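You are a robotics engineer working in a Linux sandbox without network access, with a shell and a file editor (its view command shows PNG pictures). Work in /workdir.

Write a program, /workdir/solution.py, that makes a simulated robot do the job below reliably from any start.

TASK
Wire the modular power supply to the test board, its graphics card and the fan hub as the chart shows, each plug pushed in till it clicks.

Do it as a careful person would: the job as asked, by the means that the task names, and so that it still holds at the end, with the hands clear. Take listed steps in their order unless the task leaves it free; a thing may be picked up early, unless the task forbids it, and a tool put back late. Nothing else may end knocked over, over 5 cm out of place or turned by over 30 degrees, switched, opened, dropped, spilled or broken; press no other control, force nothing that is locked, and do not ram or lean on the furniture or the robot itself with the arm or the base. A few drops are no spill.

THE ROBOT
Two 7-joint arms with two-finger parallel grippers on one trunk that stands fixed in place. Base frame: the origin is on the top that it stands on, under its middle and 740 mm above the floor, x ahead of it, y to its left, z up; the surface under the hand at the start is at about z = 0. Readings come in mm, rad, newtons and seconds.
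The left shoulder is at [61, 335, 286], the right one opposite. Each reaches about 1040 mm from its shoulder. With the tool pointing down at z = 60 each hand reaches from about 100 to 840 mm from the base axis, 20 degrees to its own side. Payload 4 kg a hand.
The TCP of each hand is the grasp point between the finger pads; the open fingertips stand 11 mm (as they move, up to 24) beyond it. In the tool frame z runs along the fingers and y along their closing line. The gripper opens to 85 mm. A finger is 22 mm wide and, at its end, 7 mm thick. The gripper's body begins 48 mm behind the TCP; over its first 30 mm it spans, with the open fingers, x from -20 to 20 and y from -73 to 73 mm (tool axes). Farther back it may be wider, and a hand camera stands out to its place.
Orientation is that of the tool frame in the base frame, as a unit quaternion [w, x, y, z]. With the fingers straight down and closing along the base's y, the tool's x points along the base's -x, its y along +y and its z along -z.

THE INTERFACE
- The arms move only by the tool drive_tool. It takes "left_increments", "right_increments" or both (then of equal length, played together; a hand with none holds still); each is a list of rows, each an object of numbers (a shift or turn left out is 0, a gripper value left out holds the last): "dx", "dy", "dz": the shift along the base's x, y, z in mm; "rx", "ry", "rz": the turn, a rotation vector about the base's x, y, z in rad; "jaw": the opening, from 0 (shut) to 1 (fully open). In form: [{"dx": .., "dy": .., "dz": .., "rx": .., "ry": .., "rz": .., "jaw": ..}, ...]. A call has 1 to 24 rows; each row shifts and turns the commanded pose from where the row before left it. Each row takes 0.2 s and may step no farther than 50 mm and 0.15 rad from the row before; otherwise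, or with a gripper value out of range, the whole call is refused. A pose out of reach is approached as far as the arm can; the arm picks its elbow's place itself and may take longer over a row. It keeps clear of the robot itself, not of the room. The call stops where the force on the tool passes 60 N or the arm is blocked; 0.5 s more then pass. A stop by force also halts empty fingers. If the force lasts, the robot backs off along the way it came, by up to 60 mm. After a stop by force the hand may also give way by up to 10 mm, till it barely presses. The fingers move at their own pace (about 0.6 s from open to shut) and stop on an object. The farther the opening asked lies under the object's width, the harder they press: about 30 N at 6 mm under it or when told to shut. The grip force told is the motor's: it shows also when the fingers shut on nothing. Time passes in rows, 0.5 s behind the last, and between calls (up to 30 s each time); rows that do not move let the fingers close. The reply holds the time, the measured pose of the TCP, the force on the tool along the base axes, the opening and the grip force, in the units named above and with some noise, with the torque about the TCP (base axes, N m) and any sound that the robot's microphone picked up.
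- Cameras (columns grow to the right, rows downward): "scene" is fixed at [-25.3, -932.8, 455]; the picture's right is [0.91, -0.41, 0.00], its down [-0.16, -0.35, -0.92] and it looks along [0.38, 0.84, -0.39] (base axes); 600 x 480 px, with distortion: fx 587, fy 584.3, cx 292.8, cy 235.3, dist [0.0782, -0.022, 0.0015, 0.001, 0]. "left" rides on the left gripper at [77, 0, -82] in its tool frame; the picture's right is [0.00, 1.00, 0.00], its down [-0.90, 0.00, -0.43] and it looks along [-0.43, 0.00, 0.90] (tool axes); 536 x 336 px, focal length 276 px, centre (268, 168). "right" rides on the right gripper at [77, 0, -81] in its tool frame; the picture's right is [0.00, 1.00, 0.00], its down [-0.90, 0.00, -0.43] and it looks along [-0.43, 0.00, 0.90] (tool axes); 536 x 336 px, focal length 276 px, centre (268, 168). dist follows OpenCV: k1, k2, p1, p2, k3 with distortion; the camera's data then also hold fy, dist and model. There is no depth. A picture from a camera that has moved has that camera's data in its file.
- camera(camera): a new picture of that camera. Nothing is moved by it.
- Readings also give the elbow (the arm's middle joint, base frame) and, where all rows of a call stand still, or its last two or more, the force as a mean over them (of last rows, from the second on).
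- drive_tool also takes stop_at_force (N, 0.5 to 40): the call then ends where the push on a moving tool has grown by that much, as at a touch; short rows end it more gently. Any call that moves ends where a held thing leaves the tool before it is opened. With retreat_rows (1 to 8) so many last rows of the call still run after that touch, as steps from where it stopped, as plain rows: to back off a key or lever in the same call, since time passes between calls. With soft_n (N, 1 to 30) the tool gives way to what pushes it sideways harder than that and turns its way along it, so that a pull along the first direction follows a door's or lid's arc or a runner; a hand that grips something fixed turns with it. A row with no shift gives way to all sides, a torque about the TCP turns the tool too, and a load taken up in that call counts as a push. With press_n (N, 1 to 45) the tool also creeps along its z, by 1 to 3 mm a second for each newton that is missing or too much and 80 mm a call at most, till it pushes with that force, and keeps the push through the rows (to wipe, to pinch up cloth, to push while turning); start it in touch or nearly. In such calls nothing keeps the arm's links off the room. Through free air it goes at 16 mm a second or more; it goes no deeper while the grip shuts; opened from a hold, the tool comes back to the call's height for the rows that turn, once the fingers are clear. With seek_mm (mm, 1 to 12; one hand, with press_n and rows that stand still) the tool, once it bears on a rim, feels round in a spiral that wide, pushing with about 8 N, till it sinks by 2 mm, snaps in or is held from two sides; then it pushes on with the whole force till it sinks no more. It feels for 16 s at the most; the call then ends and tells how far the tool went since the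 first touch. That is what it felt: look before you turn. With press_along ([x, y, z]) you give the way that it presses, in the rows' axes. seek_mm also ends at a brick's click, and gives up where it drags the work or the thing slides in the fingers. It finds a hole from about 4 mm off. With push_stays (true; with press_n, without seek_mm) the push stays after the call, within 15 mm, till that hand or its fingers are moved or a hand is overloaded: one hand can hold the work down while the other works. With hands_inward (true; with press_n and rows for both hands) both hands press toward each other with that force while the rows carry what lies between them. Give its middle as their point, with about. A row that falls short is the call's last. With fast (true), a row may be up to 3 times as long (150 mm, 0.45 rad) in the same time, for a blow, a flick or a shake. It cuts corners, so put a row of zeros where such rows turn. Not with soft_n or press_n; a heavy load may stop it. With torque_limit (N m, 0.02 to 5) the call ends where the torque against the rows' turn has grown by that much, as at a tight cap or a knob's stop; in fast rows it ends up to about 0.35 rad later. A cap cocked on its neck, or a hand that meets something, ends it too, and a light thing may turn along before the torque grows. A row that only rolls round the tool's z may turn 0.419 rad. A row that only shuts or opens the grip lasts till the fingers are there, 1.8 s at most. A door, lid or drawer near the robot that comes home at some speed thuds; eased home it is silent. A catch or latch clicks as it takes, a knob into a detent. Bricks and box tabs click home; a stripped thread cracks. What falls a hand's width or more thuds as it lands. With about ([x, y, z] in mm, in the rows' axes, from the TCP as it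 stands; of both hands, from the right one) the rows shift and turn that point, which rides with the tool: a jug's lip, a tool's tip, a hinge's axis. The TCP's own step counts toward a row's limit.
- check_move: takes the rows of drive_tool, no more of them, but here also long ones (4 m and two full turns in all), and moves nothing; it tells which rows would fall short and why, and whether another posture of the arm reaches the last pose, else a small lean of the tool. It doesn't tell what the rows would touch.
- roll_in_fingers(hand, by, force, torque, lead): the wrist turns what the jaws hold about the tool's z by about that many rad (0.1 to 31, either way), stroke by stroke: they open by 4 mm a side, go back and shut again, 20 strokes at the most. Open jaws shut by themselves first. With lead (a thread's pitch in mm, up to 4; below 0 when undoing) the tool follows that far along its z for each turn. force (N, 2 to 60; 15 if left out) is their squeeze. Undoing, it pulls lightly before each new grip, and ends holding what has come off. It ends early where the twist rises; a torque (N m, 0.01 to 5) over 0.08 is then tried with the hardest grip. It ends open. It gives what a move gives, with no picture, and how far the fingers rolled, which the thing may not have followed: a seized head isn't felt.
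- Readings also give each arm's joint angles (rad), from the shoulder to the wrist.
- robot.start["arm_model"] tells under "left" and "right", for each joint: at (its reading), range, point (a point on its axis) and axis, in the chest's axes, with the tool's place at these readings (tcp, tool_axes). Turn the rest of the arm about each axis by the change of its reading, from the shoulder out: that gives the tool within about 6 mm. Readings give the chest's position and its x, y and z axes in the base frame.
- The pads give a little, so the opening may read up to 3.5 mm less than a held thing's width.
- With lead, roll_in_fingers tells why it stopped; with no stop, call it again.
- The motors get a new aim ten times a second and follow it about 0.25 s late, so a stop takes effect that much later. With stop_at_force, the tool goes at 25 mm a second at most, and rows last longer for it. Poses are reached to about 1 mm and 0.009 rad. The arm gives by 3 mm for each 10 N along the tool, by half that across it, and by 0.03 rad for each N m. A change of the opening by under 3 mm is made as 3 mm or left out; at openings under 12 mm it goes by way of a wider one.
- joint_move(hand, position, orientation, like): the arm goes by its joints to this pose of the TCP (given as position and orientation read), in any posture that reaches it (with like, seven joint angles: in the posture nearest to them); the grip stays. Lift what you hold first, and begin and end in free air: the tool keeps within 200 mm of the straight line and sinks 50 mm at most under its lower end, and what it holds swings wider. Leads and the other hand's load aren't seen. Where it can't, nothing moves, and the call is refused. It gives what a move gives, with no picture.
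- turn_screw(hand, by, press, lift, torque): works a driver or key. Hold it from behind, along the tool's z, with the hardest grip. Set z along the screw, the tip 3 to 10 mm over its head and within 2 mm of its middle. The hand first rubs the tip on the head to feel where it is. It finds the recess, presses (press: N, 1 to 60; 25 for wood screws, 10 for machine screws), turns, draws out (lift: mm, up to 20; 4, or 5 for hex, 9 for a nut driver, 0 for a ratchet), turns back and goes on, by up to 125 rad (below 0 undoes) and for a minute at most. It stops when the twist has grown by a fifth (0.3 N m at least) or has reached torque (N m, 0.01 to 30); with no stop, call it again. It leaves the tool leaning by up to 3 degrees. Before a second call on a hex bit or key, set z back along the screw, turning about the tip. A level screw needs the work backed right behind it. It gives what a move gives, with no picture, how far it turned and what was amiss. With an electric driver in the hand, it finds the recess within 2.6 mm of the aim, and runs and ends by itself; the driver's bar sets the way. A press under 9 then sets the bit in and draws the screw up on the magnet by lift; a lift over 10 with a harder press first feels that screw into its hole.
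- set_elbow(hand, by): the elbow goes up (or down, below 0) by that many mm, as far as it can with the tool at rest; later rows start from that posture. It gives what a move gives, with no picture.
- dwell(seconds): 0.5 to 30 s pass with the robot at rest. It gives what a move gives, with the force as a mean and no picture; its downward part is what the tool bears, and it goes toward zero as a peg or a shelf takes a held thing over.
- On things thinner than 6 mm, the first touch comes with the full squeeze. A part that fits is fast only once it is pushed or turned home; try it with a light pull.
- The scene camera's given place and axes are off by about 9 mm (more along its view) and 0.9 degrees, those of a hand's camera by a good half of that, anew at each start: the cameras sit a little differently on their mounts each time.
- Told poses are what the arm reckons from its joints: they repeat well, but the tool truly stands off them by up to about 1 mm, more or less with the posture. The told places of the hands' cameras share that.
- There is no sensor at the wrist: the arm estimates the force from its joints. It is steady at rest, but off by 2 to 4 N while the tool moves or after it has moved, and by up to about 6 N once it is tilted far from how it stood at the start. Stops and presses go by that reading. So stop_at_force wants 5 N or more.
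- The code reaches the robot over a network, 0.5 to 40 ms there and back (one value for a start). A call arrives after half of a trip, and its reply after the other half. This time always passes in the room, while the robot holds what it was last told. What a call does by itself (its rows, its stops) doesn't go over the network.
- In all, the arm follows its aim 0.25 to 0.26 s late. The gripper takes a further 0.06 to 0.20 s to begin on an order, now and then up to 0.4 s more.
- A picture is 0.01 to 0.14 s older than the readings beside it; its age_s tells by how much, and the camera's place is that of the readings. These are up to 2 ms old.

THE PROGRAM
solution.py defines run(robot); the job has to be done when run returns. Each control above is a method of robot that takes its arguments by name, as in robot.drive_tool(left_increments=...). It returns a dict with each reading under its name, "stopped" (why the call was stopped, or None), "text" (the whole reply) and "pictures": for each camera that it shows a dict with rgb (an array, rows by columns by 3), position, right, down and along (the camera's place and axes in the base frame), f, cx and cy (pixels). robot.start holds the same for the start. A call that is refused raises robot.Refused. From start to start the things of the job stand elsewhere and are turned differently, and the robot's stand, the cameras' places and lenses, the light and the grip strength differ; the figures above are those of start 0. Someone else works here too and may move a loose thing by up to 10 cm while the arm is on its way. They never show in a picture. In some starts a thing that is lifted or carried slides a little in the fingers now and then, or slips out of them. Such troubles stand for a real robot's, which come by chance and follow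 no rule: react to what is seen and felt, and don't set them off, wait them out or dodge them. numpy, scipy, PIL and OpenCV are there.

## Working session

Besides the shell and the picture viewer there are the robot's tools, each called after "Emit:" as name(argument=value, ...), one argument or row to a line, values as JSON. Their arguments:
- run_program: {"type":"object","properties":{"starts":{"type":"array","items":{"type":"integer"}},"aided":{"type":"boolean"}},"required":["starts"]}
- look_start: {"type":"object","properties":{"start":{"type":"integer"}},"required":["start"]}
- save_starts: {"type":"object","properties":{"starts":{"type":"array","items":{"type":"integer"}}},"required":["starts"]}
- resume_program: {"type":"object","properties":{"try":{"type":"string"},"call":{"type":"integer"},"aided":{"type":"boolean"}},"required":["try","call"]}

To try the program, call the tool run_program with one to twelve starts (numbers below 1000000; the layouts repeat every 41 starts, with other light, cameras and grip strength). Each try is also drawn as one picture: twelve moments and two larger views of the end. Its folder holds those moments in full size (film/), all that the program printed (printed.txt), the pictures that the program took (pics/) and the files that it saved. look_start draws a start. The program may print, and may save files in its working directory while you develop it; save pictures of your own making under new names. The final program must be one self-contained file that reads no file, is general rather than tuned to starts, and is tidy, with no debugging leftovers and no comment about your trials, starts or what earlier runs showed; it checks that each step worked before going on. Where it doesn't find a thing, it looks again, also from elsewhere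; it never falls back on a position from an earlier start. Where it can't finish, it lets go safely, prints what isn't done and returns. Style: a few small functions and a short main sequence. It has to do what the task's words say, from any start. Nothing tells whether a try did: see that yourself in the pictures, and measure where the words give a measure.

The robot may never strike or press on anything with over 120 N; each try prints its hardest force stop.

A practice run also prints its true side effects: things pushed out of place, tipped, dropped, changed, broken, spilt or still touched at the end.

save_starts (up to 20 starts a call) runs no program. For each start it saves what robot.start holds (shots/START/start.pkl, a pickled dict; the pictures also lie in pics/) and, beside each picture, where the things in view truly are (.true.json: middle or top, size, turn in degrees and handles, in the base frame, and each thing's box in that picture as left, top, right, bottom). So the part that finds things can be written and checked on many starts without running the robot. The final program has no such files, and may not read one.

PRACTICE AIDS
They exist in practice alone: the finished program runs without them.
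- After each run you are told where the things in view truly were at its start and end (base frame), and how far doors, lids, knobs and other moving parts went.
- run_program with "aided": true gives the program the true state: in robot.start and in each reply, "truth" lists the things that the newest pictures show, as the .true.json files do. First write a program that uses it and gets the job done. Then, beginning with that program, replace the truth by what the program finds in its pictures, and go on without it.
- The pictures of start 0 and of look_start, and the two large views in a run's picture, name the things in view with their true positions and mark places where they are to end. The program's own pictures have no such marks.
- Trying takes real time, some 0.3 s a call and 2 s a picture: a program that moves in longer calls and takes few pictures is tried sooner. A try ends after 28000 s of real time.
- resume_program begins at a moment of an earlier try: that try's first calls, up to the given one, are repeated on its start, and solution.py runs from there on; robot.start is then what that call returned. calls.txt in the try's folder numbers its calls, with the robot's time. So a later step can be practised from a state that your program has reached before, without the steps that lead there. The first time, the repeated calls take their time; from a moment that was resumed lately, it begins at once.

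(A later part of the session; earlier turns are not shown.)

```bash
cd /workdir && ls && mkdir -p bak/c13 && cp p*.py bak/c13/ && wc -l p*.py dbg.py && cat b.sh && cat p1_head.py p2_arm.py
```

```text
at.sh
b.sh
bak
base.py
bylayout.pkl
cal012.pkl
cal1.py
cal10r.npy
cal2.py
chk.py
dbg.py
ds49.pkl
ds68.pkl
e.py
e1.py
e2.py
e3.py
e4.py
e5.py
e50.py
e51.py
e52.py
e_close.py
e_survey.py
ed.py
f.sh
fix012.pkl
g2.py
geo.py
lay.py
layout.pkl
lg.sh
lg2.sh
lib.py
ls1.sh
mk.sh
mkr.py
mks.py
mkx.py
mky.py
mont.py
motion.py
ms.py
o1.txt
o2.txt
o40.txt
o43.txt
old
old1
old2
old3
ov.py
p1_head.py
p2_arm.py
p3_vision.py
p4_things.py
p5_cell.py
p6_plugs.py
p7_plan.py
p8_act.py
pics
r50.pkl
runs
seats.pkl
seg.sh
shots
sift.pkl
solution.py
st1.py
st2.py
st3.py
st4.py
st5.py
start0
sub.py
t1.py
t10.py
t100.py
t101.py
t102.py
t103.py
t104.py
t105.py
t11.py
t12.py
t13.py
t14.py
t15.py
t16.py
t17.py
t18.py
t19.py
t2.py
t20.py
t21.py
t22.py
t23.py
t24.py
t25.py
t26.py
t27.py
t28.py
t29.py
t3.py
t30.py
t31.py
t32.py
t33.py
t34.py
t35.py
t36.py
t37.py
t38.py
t39.py
t4.py
t40.py
t41.py
t42.py
t43.py
t44.py
t45.py
t46.py
t47.py
t48.py
t49.py
t5.py
t50.py
t51.py
t52.py
t53.py
t54.py
t55.py
t56.py
t57.py
t58.py
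t59.py
t6.py
t60.py
t61.py
t62.py
t63.py
t64.py
t65.py
t66.py
t67.py
t68.py
t69.py
t7.py
t70.py
t71.py
t72.py
t79.py
t8.py
t80.py
t81.py
t82.py
t83.py
t84.py
t85.py
t86.py
t87.py
t9.py
t90.py
t91.py
t92.py
t93.py
t94.py
t95.py
t96.py
t_col.py
v
v1.py
w_040_start132.pkl
w_040_start144.pkl
x1.py
x2.py
x3.py
x4.py
xf.py
xr.py
y0.py
y1.py
   89 p1_head.py
  278 p2_arm.py
  190 p3_vision.py
   75 p4_things.py
  121 p5_cell.py
  130 p6_plugs.py
  321 p7_plan.py
  441 p8_act.py
   80 dbg.py
 1725 total
./mk.sh p1_head.py p2_arm.py p3_vision.py p4_things.py p5_cell.py p6_plugs.py p7_plan.py p8_act.py "$@" dbg.py
"""Wires the modular power supply to the test board, its graphics card and the fan hub.

Lengths are in mm. A plug's frame has x along its nose, z towards its latch and its origin on the front of its body.
A socket's frame is that of the plug seated in it.
"""
import itertools
from contextlib import suppress
from types import SimpleNamespace as Record

import cv2
import numpy as np
from numpy.linalg import inv, norm
from scipy.optimize import least_squares
from scipy.spatial.transform import Rotation as Rot

random = np.random.default_rng(0)
UP = (0, 0, 1)


class Trouble(Exception):
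    """A step did not work out."""


# ---------------------------------------------------------------- geometry

def turn(axes, *degrees):
    angles = np.stack(np.broadcast_arrays(*degrees), -1)
    return Rot.from_euler(axes, angles.reshape(-1, len(axes)), degrees=True).as_matrix().reshape(*angles.shape[:-1], 3, 3)


def pose(place=(0, 0, 0), axes=np.eye(3)):
    place, axes = np.asarray(place, float), np.asarray(axes)
    T = np.zeros(np.broadcast_shapes(place.shape[:-1], axes.shape[:-2]) + (4, 4))
    T[..., :3, :3], T[..., :3, 3], T[..., 3, 3] = axes, place, 1
    return T


def apply(T, points):
    """Points (n, 3) carried by one pose or by a stack of poses."""
    points = np.asarray(points, float)
    return points @ np.swapaxes(T[..., :3, :3], -1, -2) + (T[..., :3, 3] if points.ndim == 1 else T[..., None, :3, 3])


def unit(v):
    return v / (norm(v, axis=-1, keepdims=True) + 1e-9)


def raised(T, by):
    return pose([0, 0, by]) @ T


def change(A, B):
    """Shift and rotation vector from pose A to pose B."""
    return B[:3, 3] - A[:3, 3], Rot.from_matrix(B[:3, :3] @ A[:3, :3].T).as_rotvec()


def between(*poses):
    """Poses in short steps from the first pose (left out) through the others."""
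    path = []
    for A, B in zip(poses, poses[1:]):
        move, spin = change(A, B)
        n = int(max(1, np.ceil(norm(move) / 130), np.ceil(norm(spin) / 0.6)))
        path += [pose(A[:3, 3] + move * k / n, Rot.from_rotvec(spin * k / n).as_matrix() @ A[:3, :3]) for k in range(1, n + 1)]
    return path


def box_gap(points, low, high):
    """Signed distance from points to a box."""
    out = np.maximum(low - points, points - high)
    return norm(np.maximum(out, 0), axis=-1) + np.minimum(out.max(-1), 0)


def angle(A, B):
    """The angles between the axes of poses, in rad."""
    return np.arccos(np.clip(((A[..., :3, :3] * B[..., :3, :3]).sum((-1, -2)) - 1) / 2, -1, 1))


def pointing(place, way):
    """A pose with x along a way and y level."""
    side = unit(np.cross(UP, way))
    return pose(place, np.c_[way, side, np.cross(way, side)])


def ahead(by):
    return pose([by, 0, 0])


def back(by):
    return pose([0, 0, -by])


# ---------------------------------------------------------------- arms

LIMITS = np.array([[-2.9, 2.9], [-2.19, 2.19], [-2.9, 2.9], [0.04, 2.53], [-3.05, 3.05], [-2.04, 2.04], [-3.05, 3.05]])
UPPER, FORE, HAND = 421.0, 314.5, 309.5
HAND_BALLS = np.array([[0, 0, -70, 25], [0, 48, -66, 20], [0, -48, -66, 20], [0, 32, -34, 17], [0, -32, -34, 17], [0, 0, -110, 40],
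                       [0, 0, -160, 46], [0, 0, -230, 46], [0, 0, -310, 55], [83, 0, -94, 20], [55, 25, -160, 22], [55, -25, -160, 22]], float)
RADII = np.r_[55, 55, 68, 88, 50, 45, HAND_BALLS[:, 3]]
BLOCKED = 100
OVER_LEADS = 190


def tip(width):
    """How far the fingertips stand beyond the TCP at an opening."""
    return 11.1 + 0.93 * (np.sqrt(57.15 ** 2 - (width / 2 - 4.8) ** 2) - 43)


def crowding(gaps, wanted):
    """A cost for gaps that are smaller than wanted, and a far higher one for overlaps."""
    return 6 * np.clip(1 - gaps / wanted, 0, 1) ** 2 + BLOCKED * (gaps < 0) * (1 - gaps / 20)


def behind(wrists):
    return np.maximum(60 - wrists[..., 0], 0) / 8


class Arm:
    def __init__(self, cell, name):
        self.cell, self.name = cell, name
        self.side = 1 if name == 'left' else -1
        self.shoulder = np.array([60., 330 * self.side, 286])
        self.signs = np.array([-self.side, 1, self.side, 1, self.side, 1, self.side])
        self.lens, self.tint, self.rest = inv(self.tool) @ told(cell.last['pictures'][name]), np.zeros(2), self.joints
        self.grip = None

    def read(self, what):
        return np.array(self.cell.last[f'{self.name}_{what}'], float)

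    @property
    def tool(self):
        return pose(self.read('position'), Rot.from_quat(np.roll(self.read('orientation'), -1)).as_matrix())

    @property
    def joints(self):
        return self.read('joint angles')

    @property
    def width(self):
        return float(self.read('width'))

    @property
    def fingers(self):
        return [(0, side * (self.width / 2 + 4), tip(self.width) - z) for side in (-1, 1) for z in (8, 30)]

    @property
    def force(self):
        return self.read('contact_force')

    @property
    def plug(self):
        return self.tool @ inv(self.grip.pose)

    @property
    def other(self):
        return self.cell.right if self.side > 0 else self.cell.left

    def forward(self, q):
        """Tool poses and the middles of the balls that stand for the arm, at joint angles (n, 7)."""
        q = np.atleast_2d(q) * self.signs
        upper = Rot.from_euler('ZYZ', q[:, :3]).as_matrix()
        fore = upper @ Rot.from_euler('Y', q[:, 3:4]).as_matrix()
        hand = fore @ Rot.from_euler('ZYZ', q[:, 4:]).as_matrix() * [-1, -1, 1]
        elbow = self.shoulder + UPPER * upper[:, :, 2]
        T = pose(elbow + FORE * fore[:, :, 2] + HAND * hand[:, :, 2], hand)
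        links = [self.shoulder + k * UPPER * upper[:, :, 2] for k in (0.3, 0.55, 0.8, 1)] + [elbow + k * FORE * fore[:, :, 2] for k in (0.3, 0.65)]
        return T, np.concatenate([np.stack(links, 1), apply(T, HAND_BALLS[:, :3])], 1)

    def postures(self, T):
        """Joint angles that put the tool at T, for many places of the elbow; stretched out where T is too far."""
        wrist = apply(T, [0, 0, -HAND])
        way, reach = unit(wrist - self.shoulder), np.clip(norm(wrist - self.shoulder), 150, UPPER + FORE - 0.01)
        near = (UPPER ** 2 - FORE ** 2 + reach ** 2) / (2 * reach)
        up, swing = unit([0, 0, 1.] - way * way[2]), np.radians(np.arange(-80, 81, 8))[:, None]
        elbow = near * way + np.sqrt(max(UPPER ** 2 - near ** 2, 1)) * (np.cos(swing) * up + np.sin(swing) * np.cross(way, up))
        upper, fore = unit(elbow), unit(reach * way - elbow)
        hinge = unit(np.cross(upper, fore))
        first = Rot.from_matrix(np.stack([np.cross(hinge, upper), hinge, upper], -1)).as_euler('ZYZ')
        last = Rot.from_matrix(np.stack([np.cross(hinge, fore), hinge, fore], 1) @ T[:3, :3] * [-1, -1, 1]).as_euler('ZYZ')
        bend = np.arccos(np.clip((upper * fore).sum(1), -1, 1))
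        both = lambda angles: (angles, angles * [1, -1, 1] + [np.pi, 0, np.pi])
        q = np.vstack([np.c_[a, bend, b] for a in both(first) for b in both(last)]) * self.signs
        return (q + np.pi) % (2 * np.pi) - np.pi

    def from_pedestal(self, points):
        return box_gap(points, self.shoulder - [20, 20, 286], self.shoulder + 20) - 45

    def room(self, points, others=None):
        """The distance from points to the things around and to the other arm (at joint angles `others`)."""
        (tool,), (balls,) = self.other.forward(self.other.joints if others is None else others)
        gaps = norm(points[..., None, :] - np.r_[balls, apply(tool, self.other.fingers)], axis=-1) - np.r_[RADII, [12] * 4]
        return np.min([self.cell.clearance(points), gaps.min(-1), self.other.from_pedestal(points)], 0)

    def cost(self, q, others=None):
        """How badly postures near the joints' limits and whatever the arm could touch."""
        balls = self.forward(q)[1]
        room = np.minimum(q - LIMITS[:, 0], LIMITS[:, 1] - q)
        wound_up = np.maximum(np.abs(q[:, 2] - q[:, 0]) - 2.8, 0)  # To get there, the forearm would swing round behind the shoulder.
        cost = crowding(room - 0.06, 0.25).sum(1) + BLOCKED * (q[:, 3] < 0.3) + (707 - balls[:, 3, 2]) / 400 + behind(balls[:, 14]) + 15 * wound_up
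        gaps = self.room(balls, others)
        gaps[:, 5:] = np.minimum(gaps[:, 5:], self.from_pedestal(balls[:, 5:]) - 20)
        return cost + crowding(gaps - RADII, np.where(RADII > 44, 60, 20)).sum(1)

    def stretch(self, wrists):
        """A cost for places of the wrist that are too near the shoulder, too far from it or behind it."""
        return crowding(230 - np.abs(norm(wrists - self.shoulder, axis=-1) - 490), 60) + behind(wrists)

    def roughly(self, poses):
        """A quick stand-in for the cost of many tool poses that leaves the arm's postures out."""
        balls = apply(poses, HAND_BALLS[:, :3])
        way = balls[:, 8] - self.shoulder
        gaps = np.min([self.cell.clearance(balls), self.from_pedestal(balls) - 20, self.other.from_pedestal(balls)], 0)
        return (self.stretch(balls[:, 8]) + crowding(gaps - HAND_BALLS[:, 3], 20).sum(1)
                + 4 * np.clip(-(unit(unit(way) - [0, 0, 1.5]) * poses[:, :3, 2]).sum(1), 0, 1))

    def plan(self, path, start=None, others=(None,)):
        """The cheapest chain of postures along tool poses, running on from the joint angles `start` if given.

        `others` tells where the other arm stands at each pose; its last entry holds for the remaining ones."""
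        last, total, trail = (self.joints if start is None else start)[None], np.zeros(1), []
        for k, T in enumerate(path):
            q = self.postures(T)
            jump = np.abs(q[:, None] - last[None])
            swerve = jump[..., 1] * np.maximum(jump[..., 0], jump[..., 2]) + jump[..., 4] * jump[..., 5]
            rough = 20 * swerve ** 2 + BLOCKED * ((jump.max(2) > 1.3) | (swerve > 0.45))
            through = total + 0.3 * (jump ** 2).sum(2) + rough * (start is not None or k > 0)
            trail.append((q, through.argmin(1)))
            cost = self.cost(q, others[min(k, len(others) - 1)])
            total, last = through.min(1) + np.where(cost < BLOCKED, cost / np.sqrt(len(path)), cost), q
        k, chain = total.argmin(), []
        for q, back in reversed(trail):
            chain.insert(0, q[k])
            k = back[k]
        return total.min(), chain

    def move_joints(self, T, q):
        """Goes to a pose and posture close by, or else straight towards the pose. Tells whether the tool got there."""
        try:
            reply = self.cell.call('joint_move', hand=self.name, position=T[:3, 3].tolist(), like=q.tolist(),
                                   orientation=np.roll(Rot.from_matrix(T[:3, :3]).as_quat(), 1).tolist())
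        except Trouble:
            reply = self.shift(between(self.tool, T)[0], force=18)
        if reply['stopped']:
            raise Trouble(f'the {self.name} arm was stopped: {reply["stopped"]}')
        return norm(change(self.tool, T)[0]) < 20

    def follow(self, *goals, then=()):
        """Carries a plug along straight lines through the tool poses `goals`, in postures from which the poses `then` can follow."""
        path = between(self.tool, *goals)
        for k, T in enumerate(path):
            before, (cost, chain) = (self.tool, self.joints), self.plan(path[k:] + list(then), self.joints)
            if cost >= BLOCKED or not self.move_joints(T, chain[0]):
                raise Trouble(f'no free way for the {self.name} arm')
            if norm(self.force) > 18:
                self.move_joints(*before)
                raise Trouble('the lead is caught')

    def above(self, q):
        """A posture near q with the hand drawn back and its fingers lifted over the leads."""
        (T,), _ = self.forward(q)
        lift = OVER_LEADS - apply(T, [0, 0, 24.])[2]
        T = raised(T @ back(lift / 3), 0.75 * lift)
        wrist = apply(T, [0, 0, -HAND]) - self.shoulder
        near = self.postures(pose(unit(wrist) * min(0, 700 - norm(wrist))) @ T)
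        return q if lift < 30 else near[np.argmin(norm(near - q, axis=1) + self.cost(near) / 20)]

    def way_to(self, q, detour):
        """Postures in short steps along a free way for the empty hand to the posture q, or None. The search begins with a random detour of that size."""
        def costs(postures):
            tools = self.forward(postures)[0]
            tips, astray = self.room(apply(tools, self.fingers)).min(1), np.maximum(tools[:, 2, 3] - 600, 0) + np.maximum(50 - tools[:, 0, 3], 0)
            return self.cost(postures) + 20 * np.clip(1 - tips / 110, 0, 2) ** 2 + BLOCKED * (tips < 16) + astray / 25
        way = np.array([self.joints, *np.linspace(self.above(self.joints), self.above(q), 3) + detour * random.normal(size=(3, 7)), q])
        ends, share = costs(way[[0, -1]]).max(), np.linspace(0, 1, 12)[1:, None, None]
        for tries, doubt in enumerate((0, 0.2, 0.4, 0.3, 0.15, 0.8, 0.5, 0.3, 0.2, 1.2, 0.8, 0.5, 0.3, 0.2, 0.1)):
            n = 50 if doubt else 1
            ways = way + random.normal(size=(n, 5, 7)) * np.linspace(0, doubt, n)[:, None, None] * [[0], [0.6], [1], [0.6], [0]]
            legs = np.diff(ways, axis=1)
            along = costs((ways[:, None, :-1] + legs[:, None] * share).reshape(-1, 7)).reshape(n, -1)
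            best = np.argmin(along.mean(1) + along.max(1) / 4 + 2 * norm(legs, axis=2).sum(1))
            way = ways[best]
            if along[best].max() < ends + 3 + 3 * tries:
                return [step for a, b in itertools.pairwise(way) for step in np.linspace(a, b, int(np.abs(b - a).max() / 0.8) + 2)[1:]]

    def reach(self, goal, q):
        """Brings the empty hand to a goal and posture. Where the arm does not go as planned, the way is planned anew."""
        for way in filter(None, (self.way_to(q, detour) for detour in (0, 0, 0.15, 0.3, 0.45))):
            for step in way:
                if min(np.abs(step - end).max() for end in (self.joints, q)) > 0.12:
                    if not self.move_joints(self.forward(step)[0][0], step) or np.abs(step - self.joints).max() > 0.45:
                        break
            else:
                if self.move_joints(goal, q):
                    return
        raise Trouble(f'the {self.name} arm did not get there')

    def safest(self, *goals):
        """The goal at which the arm stays clearest of things if it picks its posture itself. The earlier ones are preferred."""
        postures = np.array([min(self.postures(T), key=lambda q: norm(q - self.joints)) for T in goals])
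        return goals[np.argmin(self.cost(postures) + np.linspace(0, 10, len(goals)))]

    def withdraw(self):
        """Draws the open hand back and up from among the leads, never sideways, giving way to any lead that catches on it."""
        self.shift(self.safest(self.tool @ back(60), raised(self.tool @ back(35), 30), self.tool @ back(25)), force=12)
        for force in (12, 12, 12, 12, 12, 12, 22, 32, 40):
            lift = OVER_LEADS - apply(self.tool, [0, 0, 24.])[2]
            if lift < 30:
                break
            goals = [T @ pose(axes=turn('y', lean)) for lean in (0, -15, 15, -30, 30, -45, 45) for T in (raised(self.tool @ back(lift / 3), 0.75 * lift), raised(self.tool, lift))]
            if self.shift(self.safest(*goals), force=force)['stopped']:
                self.shift(pose(30 * unit(self.force * [1, 1, 0.3] + random.normal(size=3))) @ self.tool, force=12)

    def retire(self):
        """Brings the empty hand to its waiting place."""
        for _ in range(3):
            with suppress(Trouble):
                if np.abs(self.joints - self.rest).max() > 0.25:
                    self.reach(self.forward(self.rest)[0][0], self.rest)
                return
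        raise Trouble(f'the {self.name} arm did not get out of the way')

    def drive(self, rows, **options):
        return self.cell.call('drive_tool', **{self.name + '_increments': rows}, **options)

    def jog(self, move, n, **options):
        self.drive([dict(zip(('dx', 'dy', 'dz'), (move / n).tolist()))] * n, **options)

    def shift(self, goal, step=25., force=20):
        """A short straight move that ends early if it meets that force."""
        move, spin = change(self.tool, goal)
        n = int(np.clip(np.ceil(max(norm(move) / step, norm(spin) / 0.1)), 1, 24))
        return self.drive([dict(zip(('dx', 'dy', 'dz', 'rx', 'ry', 'rz'), (np.r_[move, spin] / n).tolist()))] * n, stop_at_force=force)

    def ease(self, goal):
        """Moves gently to a goal close by. Tells whether the tool got there."""
        for force in (8, 14):
            if not self.shift(goal, 3, force)['stopped']:
                break
        return norm(change(self.tool, goal)[0]) < 3

    def jaws(self, width):
        self.drive([{'jaw': float(np.clip(width / 85, 0, 1))}])
        return self.width

    def see(self):
        picture = self.cell.robot.camera(camera=self.name)['pictures'][self.name]
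        return View(picture, self.tool @ self.lens, self.tint, self.cell.known())

    def look(self, points, distance, way, unlike=()):
        """Takes a picture of one or more points from about that distance and direction, and from elsewhere than the views `unlike`."""
        n, way, points = 1500, unit(np.array(way, float)), np.atleast_2d(points)
        target = points.mean(0)
        ways = unit(way + random.normal(size=(n, 3)) * np.linspace(0, 0.7, n)[:, None])
        eyes = target + ways * distance * random.uniform(1, 1.4, (n, 1))
        right = unit(np.cross(random.normal(size=(n, 3)), ways))
        poses = pose(eyes, np.stack([right, np.cross(right, ways), -ways], -1) @ turn('x', -6)) @ inv(self.lens)
        costs = 10 * norm(ways - way, axis=1) + 10 * norm(eyes - target, axis=1) / distance + norm(poses - self.tool, axis=1)[:, :2].sum(1)
        costs += BLOCKED * (self.room(apply(poses, self.fingers)).min(1) < 45)
        costs += 30 * np.mean([self.cell.hidden(point, eyes, self.other) for point in points], 0)
        for view in unlike:
            costs += 20 * np.clip(1 - norm(ways - unit(view.camera[:3, 3] - target), axis=1) / 0.7, 0, 1)
        options = [(costs[k], poses[k], *self.plan([poses[k]])) for k in np.argsort(costs + self.roughly(poses))[:50]]
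        for cost, T, effort, (q,) in sorted(options, key=lambda option: option[0] + option[2])[:4]:
            if cost + effort < BLOCKED:
                with suppress(Trouble):
                    self.reach(T, q)
                    return self.see()
        raise Trouble(f'the {self.name} hand cannot look there')
```

```bash
cd /workdir && cat p8_act.py
```

```text
# ---------------------------------------------------------------- handling plugs

WIRING = (('black', 'power supply'), ('black', 'test board'), ('blue', 'power supply'), ('blue', 'fan hub'),
          ('white', 'test board'), ('white', 'power supply'), ('red', 'test board'), ('red', 'power supply'))
ATTEMPTS = 12
SQUARE, ASKEW = np.array([[2.5, 0.7, 2.5, 1, 8, 1], [2.5, 1, 2.5, 8, 8, 8]])
HOPS = [(0, 0), (0, 1.8), (0, -1.8), (0, 3.6), (0, -3.6)] + [(y, z) for z in (0, 1.8, -1.8) for y in (2, -2)] + [(0, 5.4), (0, -5.4)]


def depth(job, P):
    """How far a plug's nose reaches past the socket's rim."""
    return (inv(job.socket) @ P)[0, 3] + 9.5


def close_on(arm, grip, plug, held):
    """Shuts the jaws on a plug or its lead. They bring it to the pose `held`, unless they catch it by its edges."""
    extra = arm.jaws(grip.width - 12) - grip.width
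    if not -4 - 3 * (grip.kind == 'flat') < extra < 4.5:
        arm.jaws(grip.width + 2 * PLAY)
        raise Trouble('the jaws missed the plug')
    doubt = ASKEW if extra > 0.9 else SQUARE
    arm.grip = Record(pose=inv(plug if doubt is ASKEW else held) @ arm.tool, width=arm.width, kind=grip.kind, doubt=doubt)


def release(arm):
    arm.jaws(arm.grip.width + 2 * PLAY)
    arm.grip = None


def check_hold(arm):
    if arm.width < max(arm.grip.width - 4.5, 1):
        raise Trouble('the plug slipped out of the fingers')


def gauge(job, arm, views, wider=1):
    """Corrects the grip by how the plug is seen to sit in the fingers."""
    check_hold(arm)
    arm.grip.pose = inv(refit(job.colour, views, arm.plug, wider * arm.grip.doubt)) @ arm.tool


def slip_in(arm, grip, held):
    """Comes at a lying plug from before its nose, parting the leads beside it with the fingers. Tells whether the hand got there."""
    rear = apply(grip.pose, [(x, 0, tip(grip.width) - z) for x in span(11) for z in (0, 16)])[:, 0].min()
    before = held @ ahead(14 - rear)
    if grip.kind == 'lead' or abs(held[2, 0]) > 0.3 or grip_costs(arm.cell, [grip], before, -1)[0] >= BLOCKED:
        return False
    tool = before @ grip.pose @ back(tip(0) - tip(grip.width) + 0.5)
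    arm.shift(poised(held @ grip.pose, 25))
    arm.jaws(2)
    arm.shift(poised(tool, 22))
    if not arm.ease(tool):
        return False
    arm.jaws(grip.width + 2 * PLAY)
    return arm.ease(held @ grip.pose)


def unplug(job, arm):
    """Draws the plug straight out of its socket, if the jaws hold it squarely."""
    if arm.width > WIDTH[job.colour] + 2.5 or arm.shift(pose(-26 * job.socket[:3, 0]) @ arm.tool, 2, 40)['stopped']:
        release(arm)
        raise Trouble('the plug could not be drawn out')
    check_hold(arm)
    arm.cell.sounds[-1] = ''  # This plug was meant to come out.


def hoist(job, arm):
    """Lifts the whole lead over to the free table."""
    top, aside = plan_lift(job, arm)
    if arm.shift(top, force=12)['stopped']:
        raise Trouble('the lead is caught')
    arm.follow(aside)
    job.hinge = arm.plug[:3, 3]


def confirm(job, choice):
    """How far off its expected place the chosen plug is seen to lie, from just above it."""
    seen = refit(job.colour, views := [choice.arm.see()], choice.plug, [0.8, 0.8, 0.4, 2, 2, 2])
    if np.dot(quality(PLUGS[job.colour], views, seen), [4, 1]) < -0.05:
        raise Trouble('the plug is no longer there')
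    return pose(change(choice.plug, seen)[0])


def pick(job, choice):
    """Takes the chosen plug off the table or out of the socket. Returns the arm that holds it."""
    if choice is None:
        job.vain_searches += 1
        raise Trouble('no loose plug was found that a hand can get at')
    arm, grip, job.near, job.hinge = choice.arm, choice.grip, choice.plug[:3, 3], apply(choice.plug, [-100, 0, 0])
    print(' pick', choice.use, arm.name, grip.kind, grip.lean, round(grip.pose[0, 3]), six(choice.plug), round(choice.total))  # dbg
    job.tried.append((grip.kind, choice.held @ grip.pose))
    arm.other.retire()
    arm.jaws(grip.width + 2 * PLAY)
    arm.reach(poised(choice.held @ grip.pose, 60), choice.postures[0])
    arm.shift(poised(choice.held @ grip.pose, 25))
    plug, held = (pose() if choice.far else confirm(job, choice)) @ np.array([choice.plug, choice.held])
    arm.shift(poised(held @ grip.pose, 15))
    if not (arm.ease(held @ grip.pose) or slip_in(arm, grip, held)):
        raise Trouble('something is in the way of the fingers')
    close_on(arm, grip, plug, held)
    if choice.far:
        hoist(job, arm)
    elif at_socket(job, plug):
        unplug(job, arm)
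    else:
        arm.shift(raised(arm.tool, 50 if grip.kind == 'lead' else 25), 10)
    check_hold(arm)
    return arm


def hand_over(job, giver):
    """Passes the plug to the other hand and returns that arm."""
    taker, plan = giver.other, plan_handover(job, giver, giver.grip, giver.plug, giver.joints, 150)
    if plan.cost >= BLOCKED:
        raise Trouble('the plug must be taken anew')
    print(' handover', round(plan.cost), six(plan.place))  # dbg
    giver.follow(*route(giver.cell, giver.plug, plan.place) @ giver.grip.pose)
    check_hold(giver)
    taker.jaws(WIDTH[job.colour] + 3 * PLAY)
    taker.reach(standoff(plan.tool), plan.posture)
    for gap in (25, 12):
        gauge(job, giver, [giver.see(), taker.see()])
        take, P = choose_take(job, giver), giver.plug
        taker.shift(P @ take.pose @ back(gap))
    print('  take', take.lean, take.pose[:3, 0].round(1), round(take.front), hands_apart(giver.grip, [take]).round(1))  # dbg
    away = P @ ahead(12) @ giver.grip.pose @ back(20)
    if not taker.ease(P @ take.pose):
        raise Trouble('something is in the way of the fingers')
    close_on(taker, take, P, P)
    release(giver)
    giver.shift(away)
    giver.withdraw()
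    giver.retire()
    check_hold(taker)
    return taker


def bring(job, arm):
    """Carries the held plug before its socket."""
    _, *way, last = approach(arm.cell, arm.plug, job.socket) @ arm.grip.pose
    arm.follow(*way, then=[last])


def line_up(job, arm, helped):
    """Measures how the held plug stands to the socket; if `helped` or in doubt, also from the side with the other hand's camera."""
    socket, views, expected = job.socket, [arm.see()], arm.plug
    side = socket[:3, 1] * np.sign(socket[:3, 1] @ (arm.other.shoulder - socket[:3, 3]))
    if helped:
        with suppress(Trouble):
            views.append(arm.other.look(apply(socket, [(-38, 0, 0), (-26, 0, 0), (-10, 0, 0), (-1, 0, 0)]), 185, side + 0.2 * socket[:3, 2] + [0, 0, 0.35]))
    sockets = [locate_socket(job, arm, view) for view in views]
    job.socket = sockets[0]
    print('  sockets', *[six(inv(arm.cell.socket(job)) @ T)[:3] for T in sockets])  # dbg
    views = [view.among(arm.cell.known(), job.socket @ inv(T)) for view, T in zip(views, sockets)]
    gauge(job, arm, views, 1 + helped / 2)
    note('ready', job.colour, arm.plug)  # dbg
    surprise = norm(apply(arm.plug, CORNERS[job.colour]) - apply(expected, CORNERS[job.colour]), axis=1).max()
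    if not helped and (surprise > 3.2 or np.dot(quality(PLUGS[job.colour], views, arm.plug), [1, 0.3]) < 0.19):
        print('  doubt', round(surprise, 1))  # dbg
        arm.grip.pose = inv(expected) @ arm.tool
        line_up(job, arm, True)
    elif grip_costs(arm.cell, [arm.grip], job.socket @ ahead(-3), -5)[0] >= BLOCKED:
        raise Trouble('the plug has turned in the fingers')


def unload(arm, idle):
    """Gives way until the hand bears no more than `idle`."""
    for _ in range(8):
        if norm(arm.force - idle) < 4:
            break
        arm.jog(0.4 * (arm.force - idle), 1)


def clicked(job, arm):
    return arm.cell.heard('snap', job.since) > 0


def press(job, arm, forces, travel=8, **options):
    """Pushes towards the socket with one force after the other, until the click is heard or the hand has gone too far."""
    start = arm.tool
    for force in forces:
        if not clicked(job, arm) and norm(change(start, arm.tool)[0]) < travel:
            arm.drive([{}] * 7, press_n=force, press_along=job.socket[:3, 0].tolist(), **options)


def aim(job, arm, deep, y=0, z=0):
    """The tool's pose that puts the plug's nose so deep into the socket, at an offset across it."""
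    return job.socket @ pose([deep - 9.5, y, z]) @ arm.grip.pose


def back_off(job, arm, deep):
    """Draws the plug straight back till its nose is less deep than that. The arm first gives up the push that is in it."""
    for _ in range(3):
        if depth(job, arm.plug) > deep:
            arm.shift(pose((deep - 7 - depth(job, arm.plug)) * job.socket[:3, 0]) @ arm.tool)


def feel_rim(job, arm, y):
    """The depth at which the plug meets the socket's rim, at an offset across it."""
    back_off(job, arm, -7)
    arm.shift(aim(job, arm, -9, y))
    arm.shift(aim(job, arm, 8, y), 1.5, 6)
    press(job, arm, [12])
    print(' rim', round(depth(job, arm.plug), 1))  # dbg
    return depth(job, arm.plug)


def enter(job, arm):
    """Feels for the socket's mouth at small offsets. Returns the tool's pose from which the plug's nose went in, or None."""
    rim = feel_rim(job, arm, 4.2)
    if abs(rim) > 2.8 and not clicked(job, arm):
        rim = min(rim, feel_rim(job, arm, -4.2), key=abs)
    for y, z in HOPS * int(abs(rim) < 8):
        check_hold(arm)
        if clicked(job, arm):
            break
        back_off(job, arm, rim - 1.5)
        for _ in range(2):
            arm.shift(aim(job, arm, rim - 2.5, y, z))
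        entry = arm.tool
        press(job, arm, [12])
        print(' hop', y, z, round(depth(job, arm.plug) - rim, 1), (inv(job.socket) @ arm.plug)[1:3, 3].round(1))  # dbg
        if 1.3 < depth(job, arm.plug) - rim < 7.5:
            press(job, arm, [20], soft_n=3)
            if depth(job, arm.plug) - rim > 3.3:
                return entry
    return arm.tool if clicked(job, arm) else None


def push_home(job, arm, entry):
    """Pushes harder. Where that tilts the plug, so that the hand drifts from where it entered, the plug is steered straight again."""
    axis, _, across = job.socket[:3, :3].T
    deep, drift = depth(job, arm.plug), lambda: change(entry, arm.tool)[0] @ across
    press(job, arm, [26], soft_n=3)
    tilt = np.sign(drift()) * (abs(drift()) > 2)
    for force in (26, 26, 26, 31) if tilt else [31]:
        if clicked(job, arm) or depth(job, arm.plug) > deep + 6:
            break
        if tilt * drift() > 0:
            print(' steer', round(drift(), 1))  # dbg
            arm.jog(-3 * tilt * across, 6, press_n=5, press_along=axis.tolist())
        press(job, arm, [force])


def is_caught(job, arm):
    """Whether the plug's nose sticks in the socket, so that the hand cannot follow a nudge to either side."""
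    check_hold(arm)
    places = []
    for nudge_by in (4, -8, 4):
        arm.jog(nudge_by * job.socket[:3, 1], 3)
        places.append(arm.tool[:3, 3] @ job.socket[:3, 1])
    print(' caught', round(np.ptp(places), 1))  # dbg
    return np.ptp(places) < 4.2


def push_from_behind(job, arm):
    """Pushes a plug that sticks in its socket home, with the corners of the fingers against the middle of its back."""
    held, wide, rear = inv(job.socket) @ arm.tool, arm.grip.width, np.clip(depth(job, arm.plug), 3, 6) - 22.7
    width, lean = max(wide - 16, WIRE[job.colour] + 2), np.degrees(np.arctan2(held[0, 2], -held[2, 2]))
    tool = leaning(np.clip((lean + 90) % 360 - 90, 10, 170)) @ (HALF_TURN if held[1, 1] > 0 else pose())
    tool = pose([0, 0, 2 * np.sign(tool[2, 2])]) @ tool @ pose([-11 * np.sign(tool[0, 0]), 0, -tip(width)])
    release(arm)
    arm.shift(job.socket @ ahead(rear - 8) @ tool)
    arm.jaws(width)
    idle = arm.force
    arm.shift(job.socket @ ahead(rear - 5) @ tool)
    arm.shift(job.socket @ ahead(-11) @ tool, 1.5, 6)
    d = [(inv(job.socket) @ arm.tool @ inv(tool))[0, 3] + 22.7]  # dbg
    press(job, arm, (20, 27, 33, 39, 45, 45), 14, soft_n=3)
    print(' wedge', np.round(d + [(inv(job.socket) @ arm.tool @ inv(tool))[0, 3] + 22.7], 1), arm.cell.heard('snap', job.since))  # dbg
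    unload(arm, idle)
    arm.jaws(wide + 2 * PLAY)


def insert(job, arm):
    """Finds the socket's mouth with the held plug and pushes the plug in till it clicks."""
    job.since = len(arm.cell.sounds)
    for tries in range(3):
        line_up(job, arm, helped=tries > 0)
        idle = arm.force
        if (entry := enter(job, arm)) is not None:
            push_home(job, arm, entry)
            print(' depth', round(depth(job, arm.plug), 1), clicked(job, arm))  # dbg
            unload(arm, idle)
            likely_in = job.socket[2, 0] > -0.5 and norm(change(entry, aim(job, arm, 0))[0] @ job.socket[:3, 1:3]) < 3
            if clicked(job, arm) or (likely_in or tries == 2) and is_caught(job, arm):
                break
        back_off(job, arm, -13)
        arm.shift(aim(job, arm, -20))
    else:
        raise Trouble('the plug did not find the socket')
    if clicked(job, arm):
        release(arm)
    else:
        press(job, arm, [15])
        unload(arm, idle)
        arm.other.retire()
        push_from_behind(job, arm)
    if not clicked(job, arm):
        raise Trouble('the plug did not click')


def lay_down(job, arm):
    """Sets the held plug down on a free place or, if there is no way to one, on whatever is under it."""
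    for _ in range(3):
        job.near = arm.plug[:3, 3]
        check_hold(arm)
        with suppress(Trouble):
            if at_socket(job, arm.plug):
                back_off(job, arm, -13)
            *way, last = plan_lay_down(job, arm)
            arm.follow(*way)
            break
    else:
        last = raised(arm.tool, 12 - arm.plug[2, 3])
    job.near = arm.plug[:3, 3]
    job.laid.append(job.near)
    print(' laid', six(last @ inv(arm.grip.pose)))  # dbg
    arm.shift(last, 3, 8)


def free_hands(cell, job):
    """Lays down what the hands still hold and brings the arms to their waiting places, the idle one first."""
    for arm in 2 * sorted(cell.arms, key=lambda arm: (arm.grip is not None, -cell.clearance(arm.tool[:3, 3]))):
        if arm.grip:
            with suppress(Trouble):
                lay_down(job, arm)
        for attempt in range(3):
            with suppress(Trouble):
                if arm.grip:
                    release(arm)
                if attempt or arm.room(apply(arm.tool, arm.fingers)).min() < 45 or arm.width < 10:
                    arm.jaws(max(arm.width, 25))
                    arm.withdraw()
                arm.retire()
                break


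def prepare(cell, job):
    """Looks at the job's socket and works out the grips that suit it."""
    job.views = measure_fixture(cell, job)
    job.socket = cell.socket(job)
    job.anchor = next((T for (_, colour), (T, _) in cell.seated.items() if colour == job.colour), None)
    job.takes, job.arms = socket_grips(cell, job), cell.arms


def connect(cell, job):
    """One attempt to put a plug of the job's lead into the job's socket."""
    prepare(cell, job)
    stuck, job.since = plug_in_socket(job, job.views) if job.since else None, 0
    if job.anchor is not None and job.attempts == 1:
        job.near = (job.home + job.anchor[:3, 3]) / 2 * [1, 1, 0]
    arm = pick(job, choose_loose(cell, job) if stuck is None else plan_pick(cell, job, [stuck], job.views))
    if plan_direct(job, arm, arm.grip, arm.plug, arm.joints) >= BLOCKED:
        arm = hand_over(job, arm)
    bring(job, arm)
    insert(job, arm)
    cell.seated[job.fixture, job.colour] = cell.socket(job), plug_parts(job.colour)
    print(f'ok {job.colour[:3]}-{job.fixture[0]}')  # dbg


def lift_clear(cell, job):
    """Unplugs the job's plug and lifts its whole lead over to the free table, to bring the other plug within reach."""
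    seat = cell.seated.pop((job.fixture, job.colour))
    try:
        prepare(cell, job)
        views, arm = job.views, cell.take_turn(job.home)
        job.views, job.arms = [arm.look(job.home, 370, UP)], [arm]
        pick(job, plan_pick(cell, job, [job.socket], views))
    except Trouble:
        cell.seated[job.fixture, job.colour] = seat
        raise
    hoist(job, arm)


def has_come_out(cell, job):
    """Whether two looks agree that the job's plug is not home in its socket."""
    with suppress(Trouble):
        for _ in range(2):
            print(' CHECK', job.colour, job.fixture)  # dbg
            views = measure_fixture(cell, job, 1.1)
            job.socket = cell.socket(job)
            if (P := plug_in_socket(job, views)) is not None and depth(job, P) > 7.4:
                return False
        return True


def check_seats(cell, jobs, count):
    """Looks at the jobs' plugs in turn, till so many are found that have come out of their sockets."""
    for job in jobs:
        if count > 0 and (seat := cell.seated.pop((job.fixture, job.colour), None)):
            if has_come_out(cell, job):
                print(f'the {job.colour} plug came out of the {job.fixture}')
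                count, job.near = count - 1, job.socket[:3, 3]
            else:
                cell.seated[job.fixture, job.colour] = seat


def attempt(cell, step, job, jobs):
    """Tries a step, clears the hands, and looks for any plug that was heard coming out meanwhile."""
    since, job.attempts = len(cell.sounds), job.attempts + 1
    print(' JOB', job.colour, job.fixture, job.attempts - 1, step.__name__)  # dbg
    try:
        step(cell, job)
    except Trouble as trouble:
        print(f'{job.colour} plug, {job.fixture}: {trouble}')
    free_hands(cell, job)
    nearest = sorted(jobs, key=lambda other: (other.colour != job.colour, other is not job, other.fixture != job.fixture))
    check_seats(cell, nearest, cell.heard('pop', since))


def work_on(cell, job, jobs):
    """Tries a job once. A lead that is wired is looked over; one whose loose end keeps failing is laid out anew."""
    mate = next(other for other in jobs if other.colour == job.colour and other is not job)
    attempt(cell, connect, job, jobs)
    job.failures += not cell.done(job)
    if cell.done(job) and cell.done(mate) and not job.checked:
        job.checked = True
        check_seats(cell, [job, mate], 2)
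        free_hands(cell, job)
    elif cell.done(mate) and not cell.done(job) and job.failures + 2 * job.vain_searches >= 6 and max(job.attempts, mate.attempts) < ATTEMPTS - 2:
        attempt(cell, lift_clear, mate, jobs)
        if not cell.done(mate):
            job.failures, job.vain_searches, job.near = 0, 0, mate.near


def run(robot):
    cell, jobs = Cell(robot), []
    for colour, fixture in WIRING:
        home = np.array([330., 300 if colour in ('white', 'red') else -300, 0])
        jobs.append(Record(colour=colour, fixture=fixture, home=home, near=home, tried=[], laid=[], attempts=0, failures=0, vain_searches=0, since=0, checked=False))
    try:
        survey(cell)
        while due := [job for job in jobs if not cell.done(job) and job.attempts < ATTEMPTS]:
            work_on(cell, max(due, key=lambda job: job.since), jobs)
    except Trouble as trouble:
        print(trouble)
    for job in jobs:
        if not cell.done(job):
            print(f'Not done: the {job.colour} plug is not in the {job.fixture}.')
```

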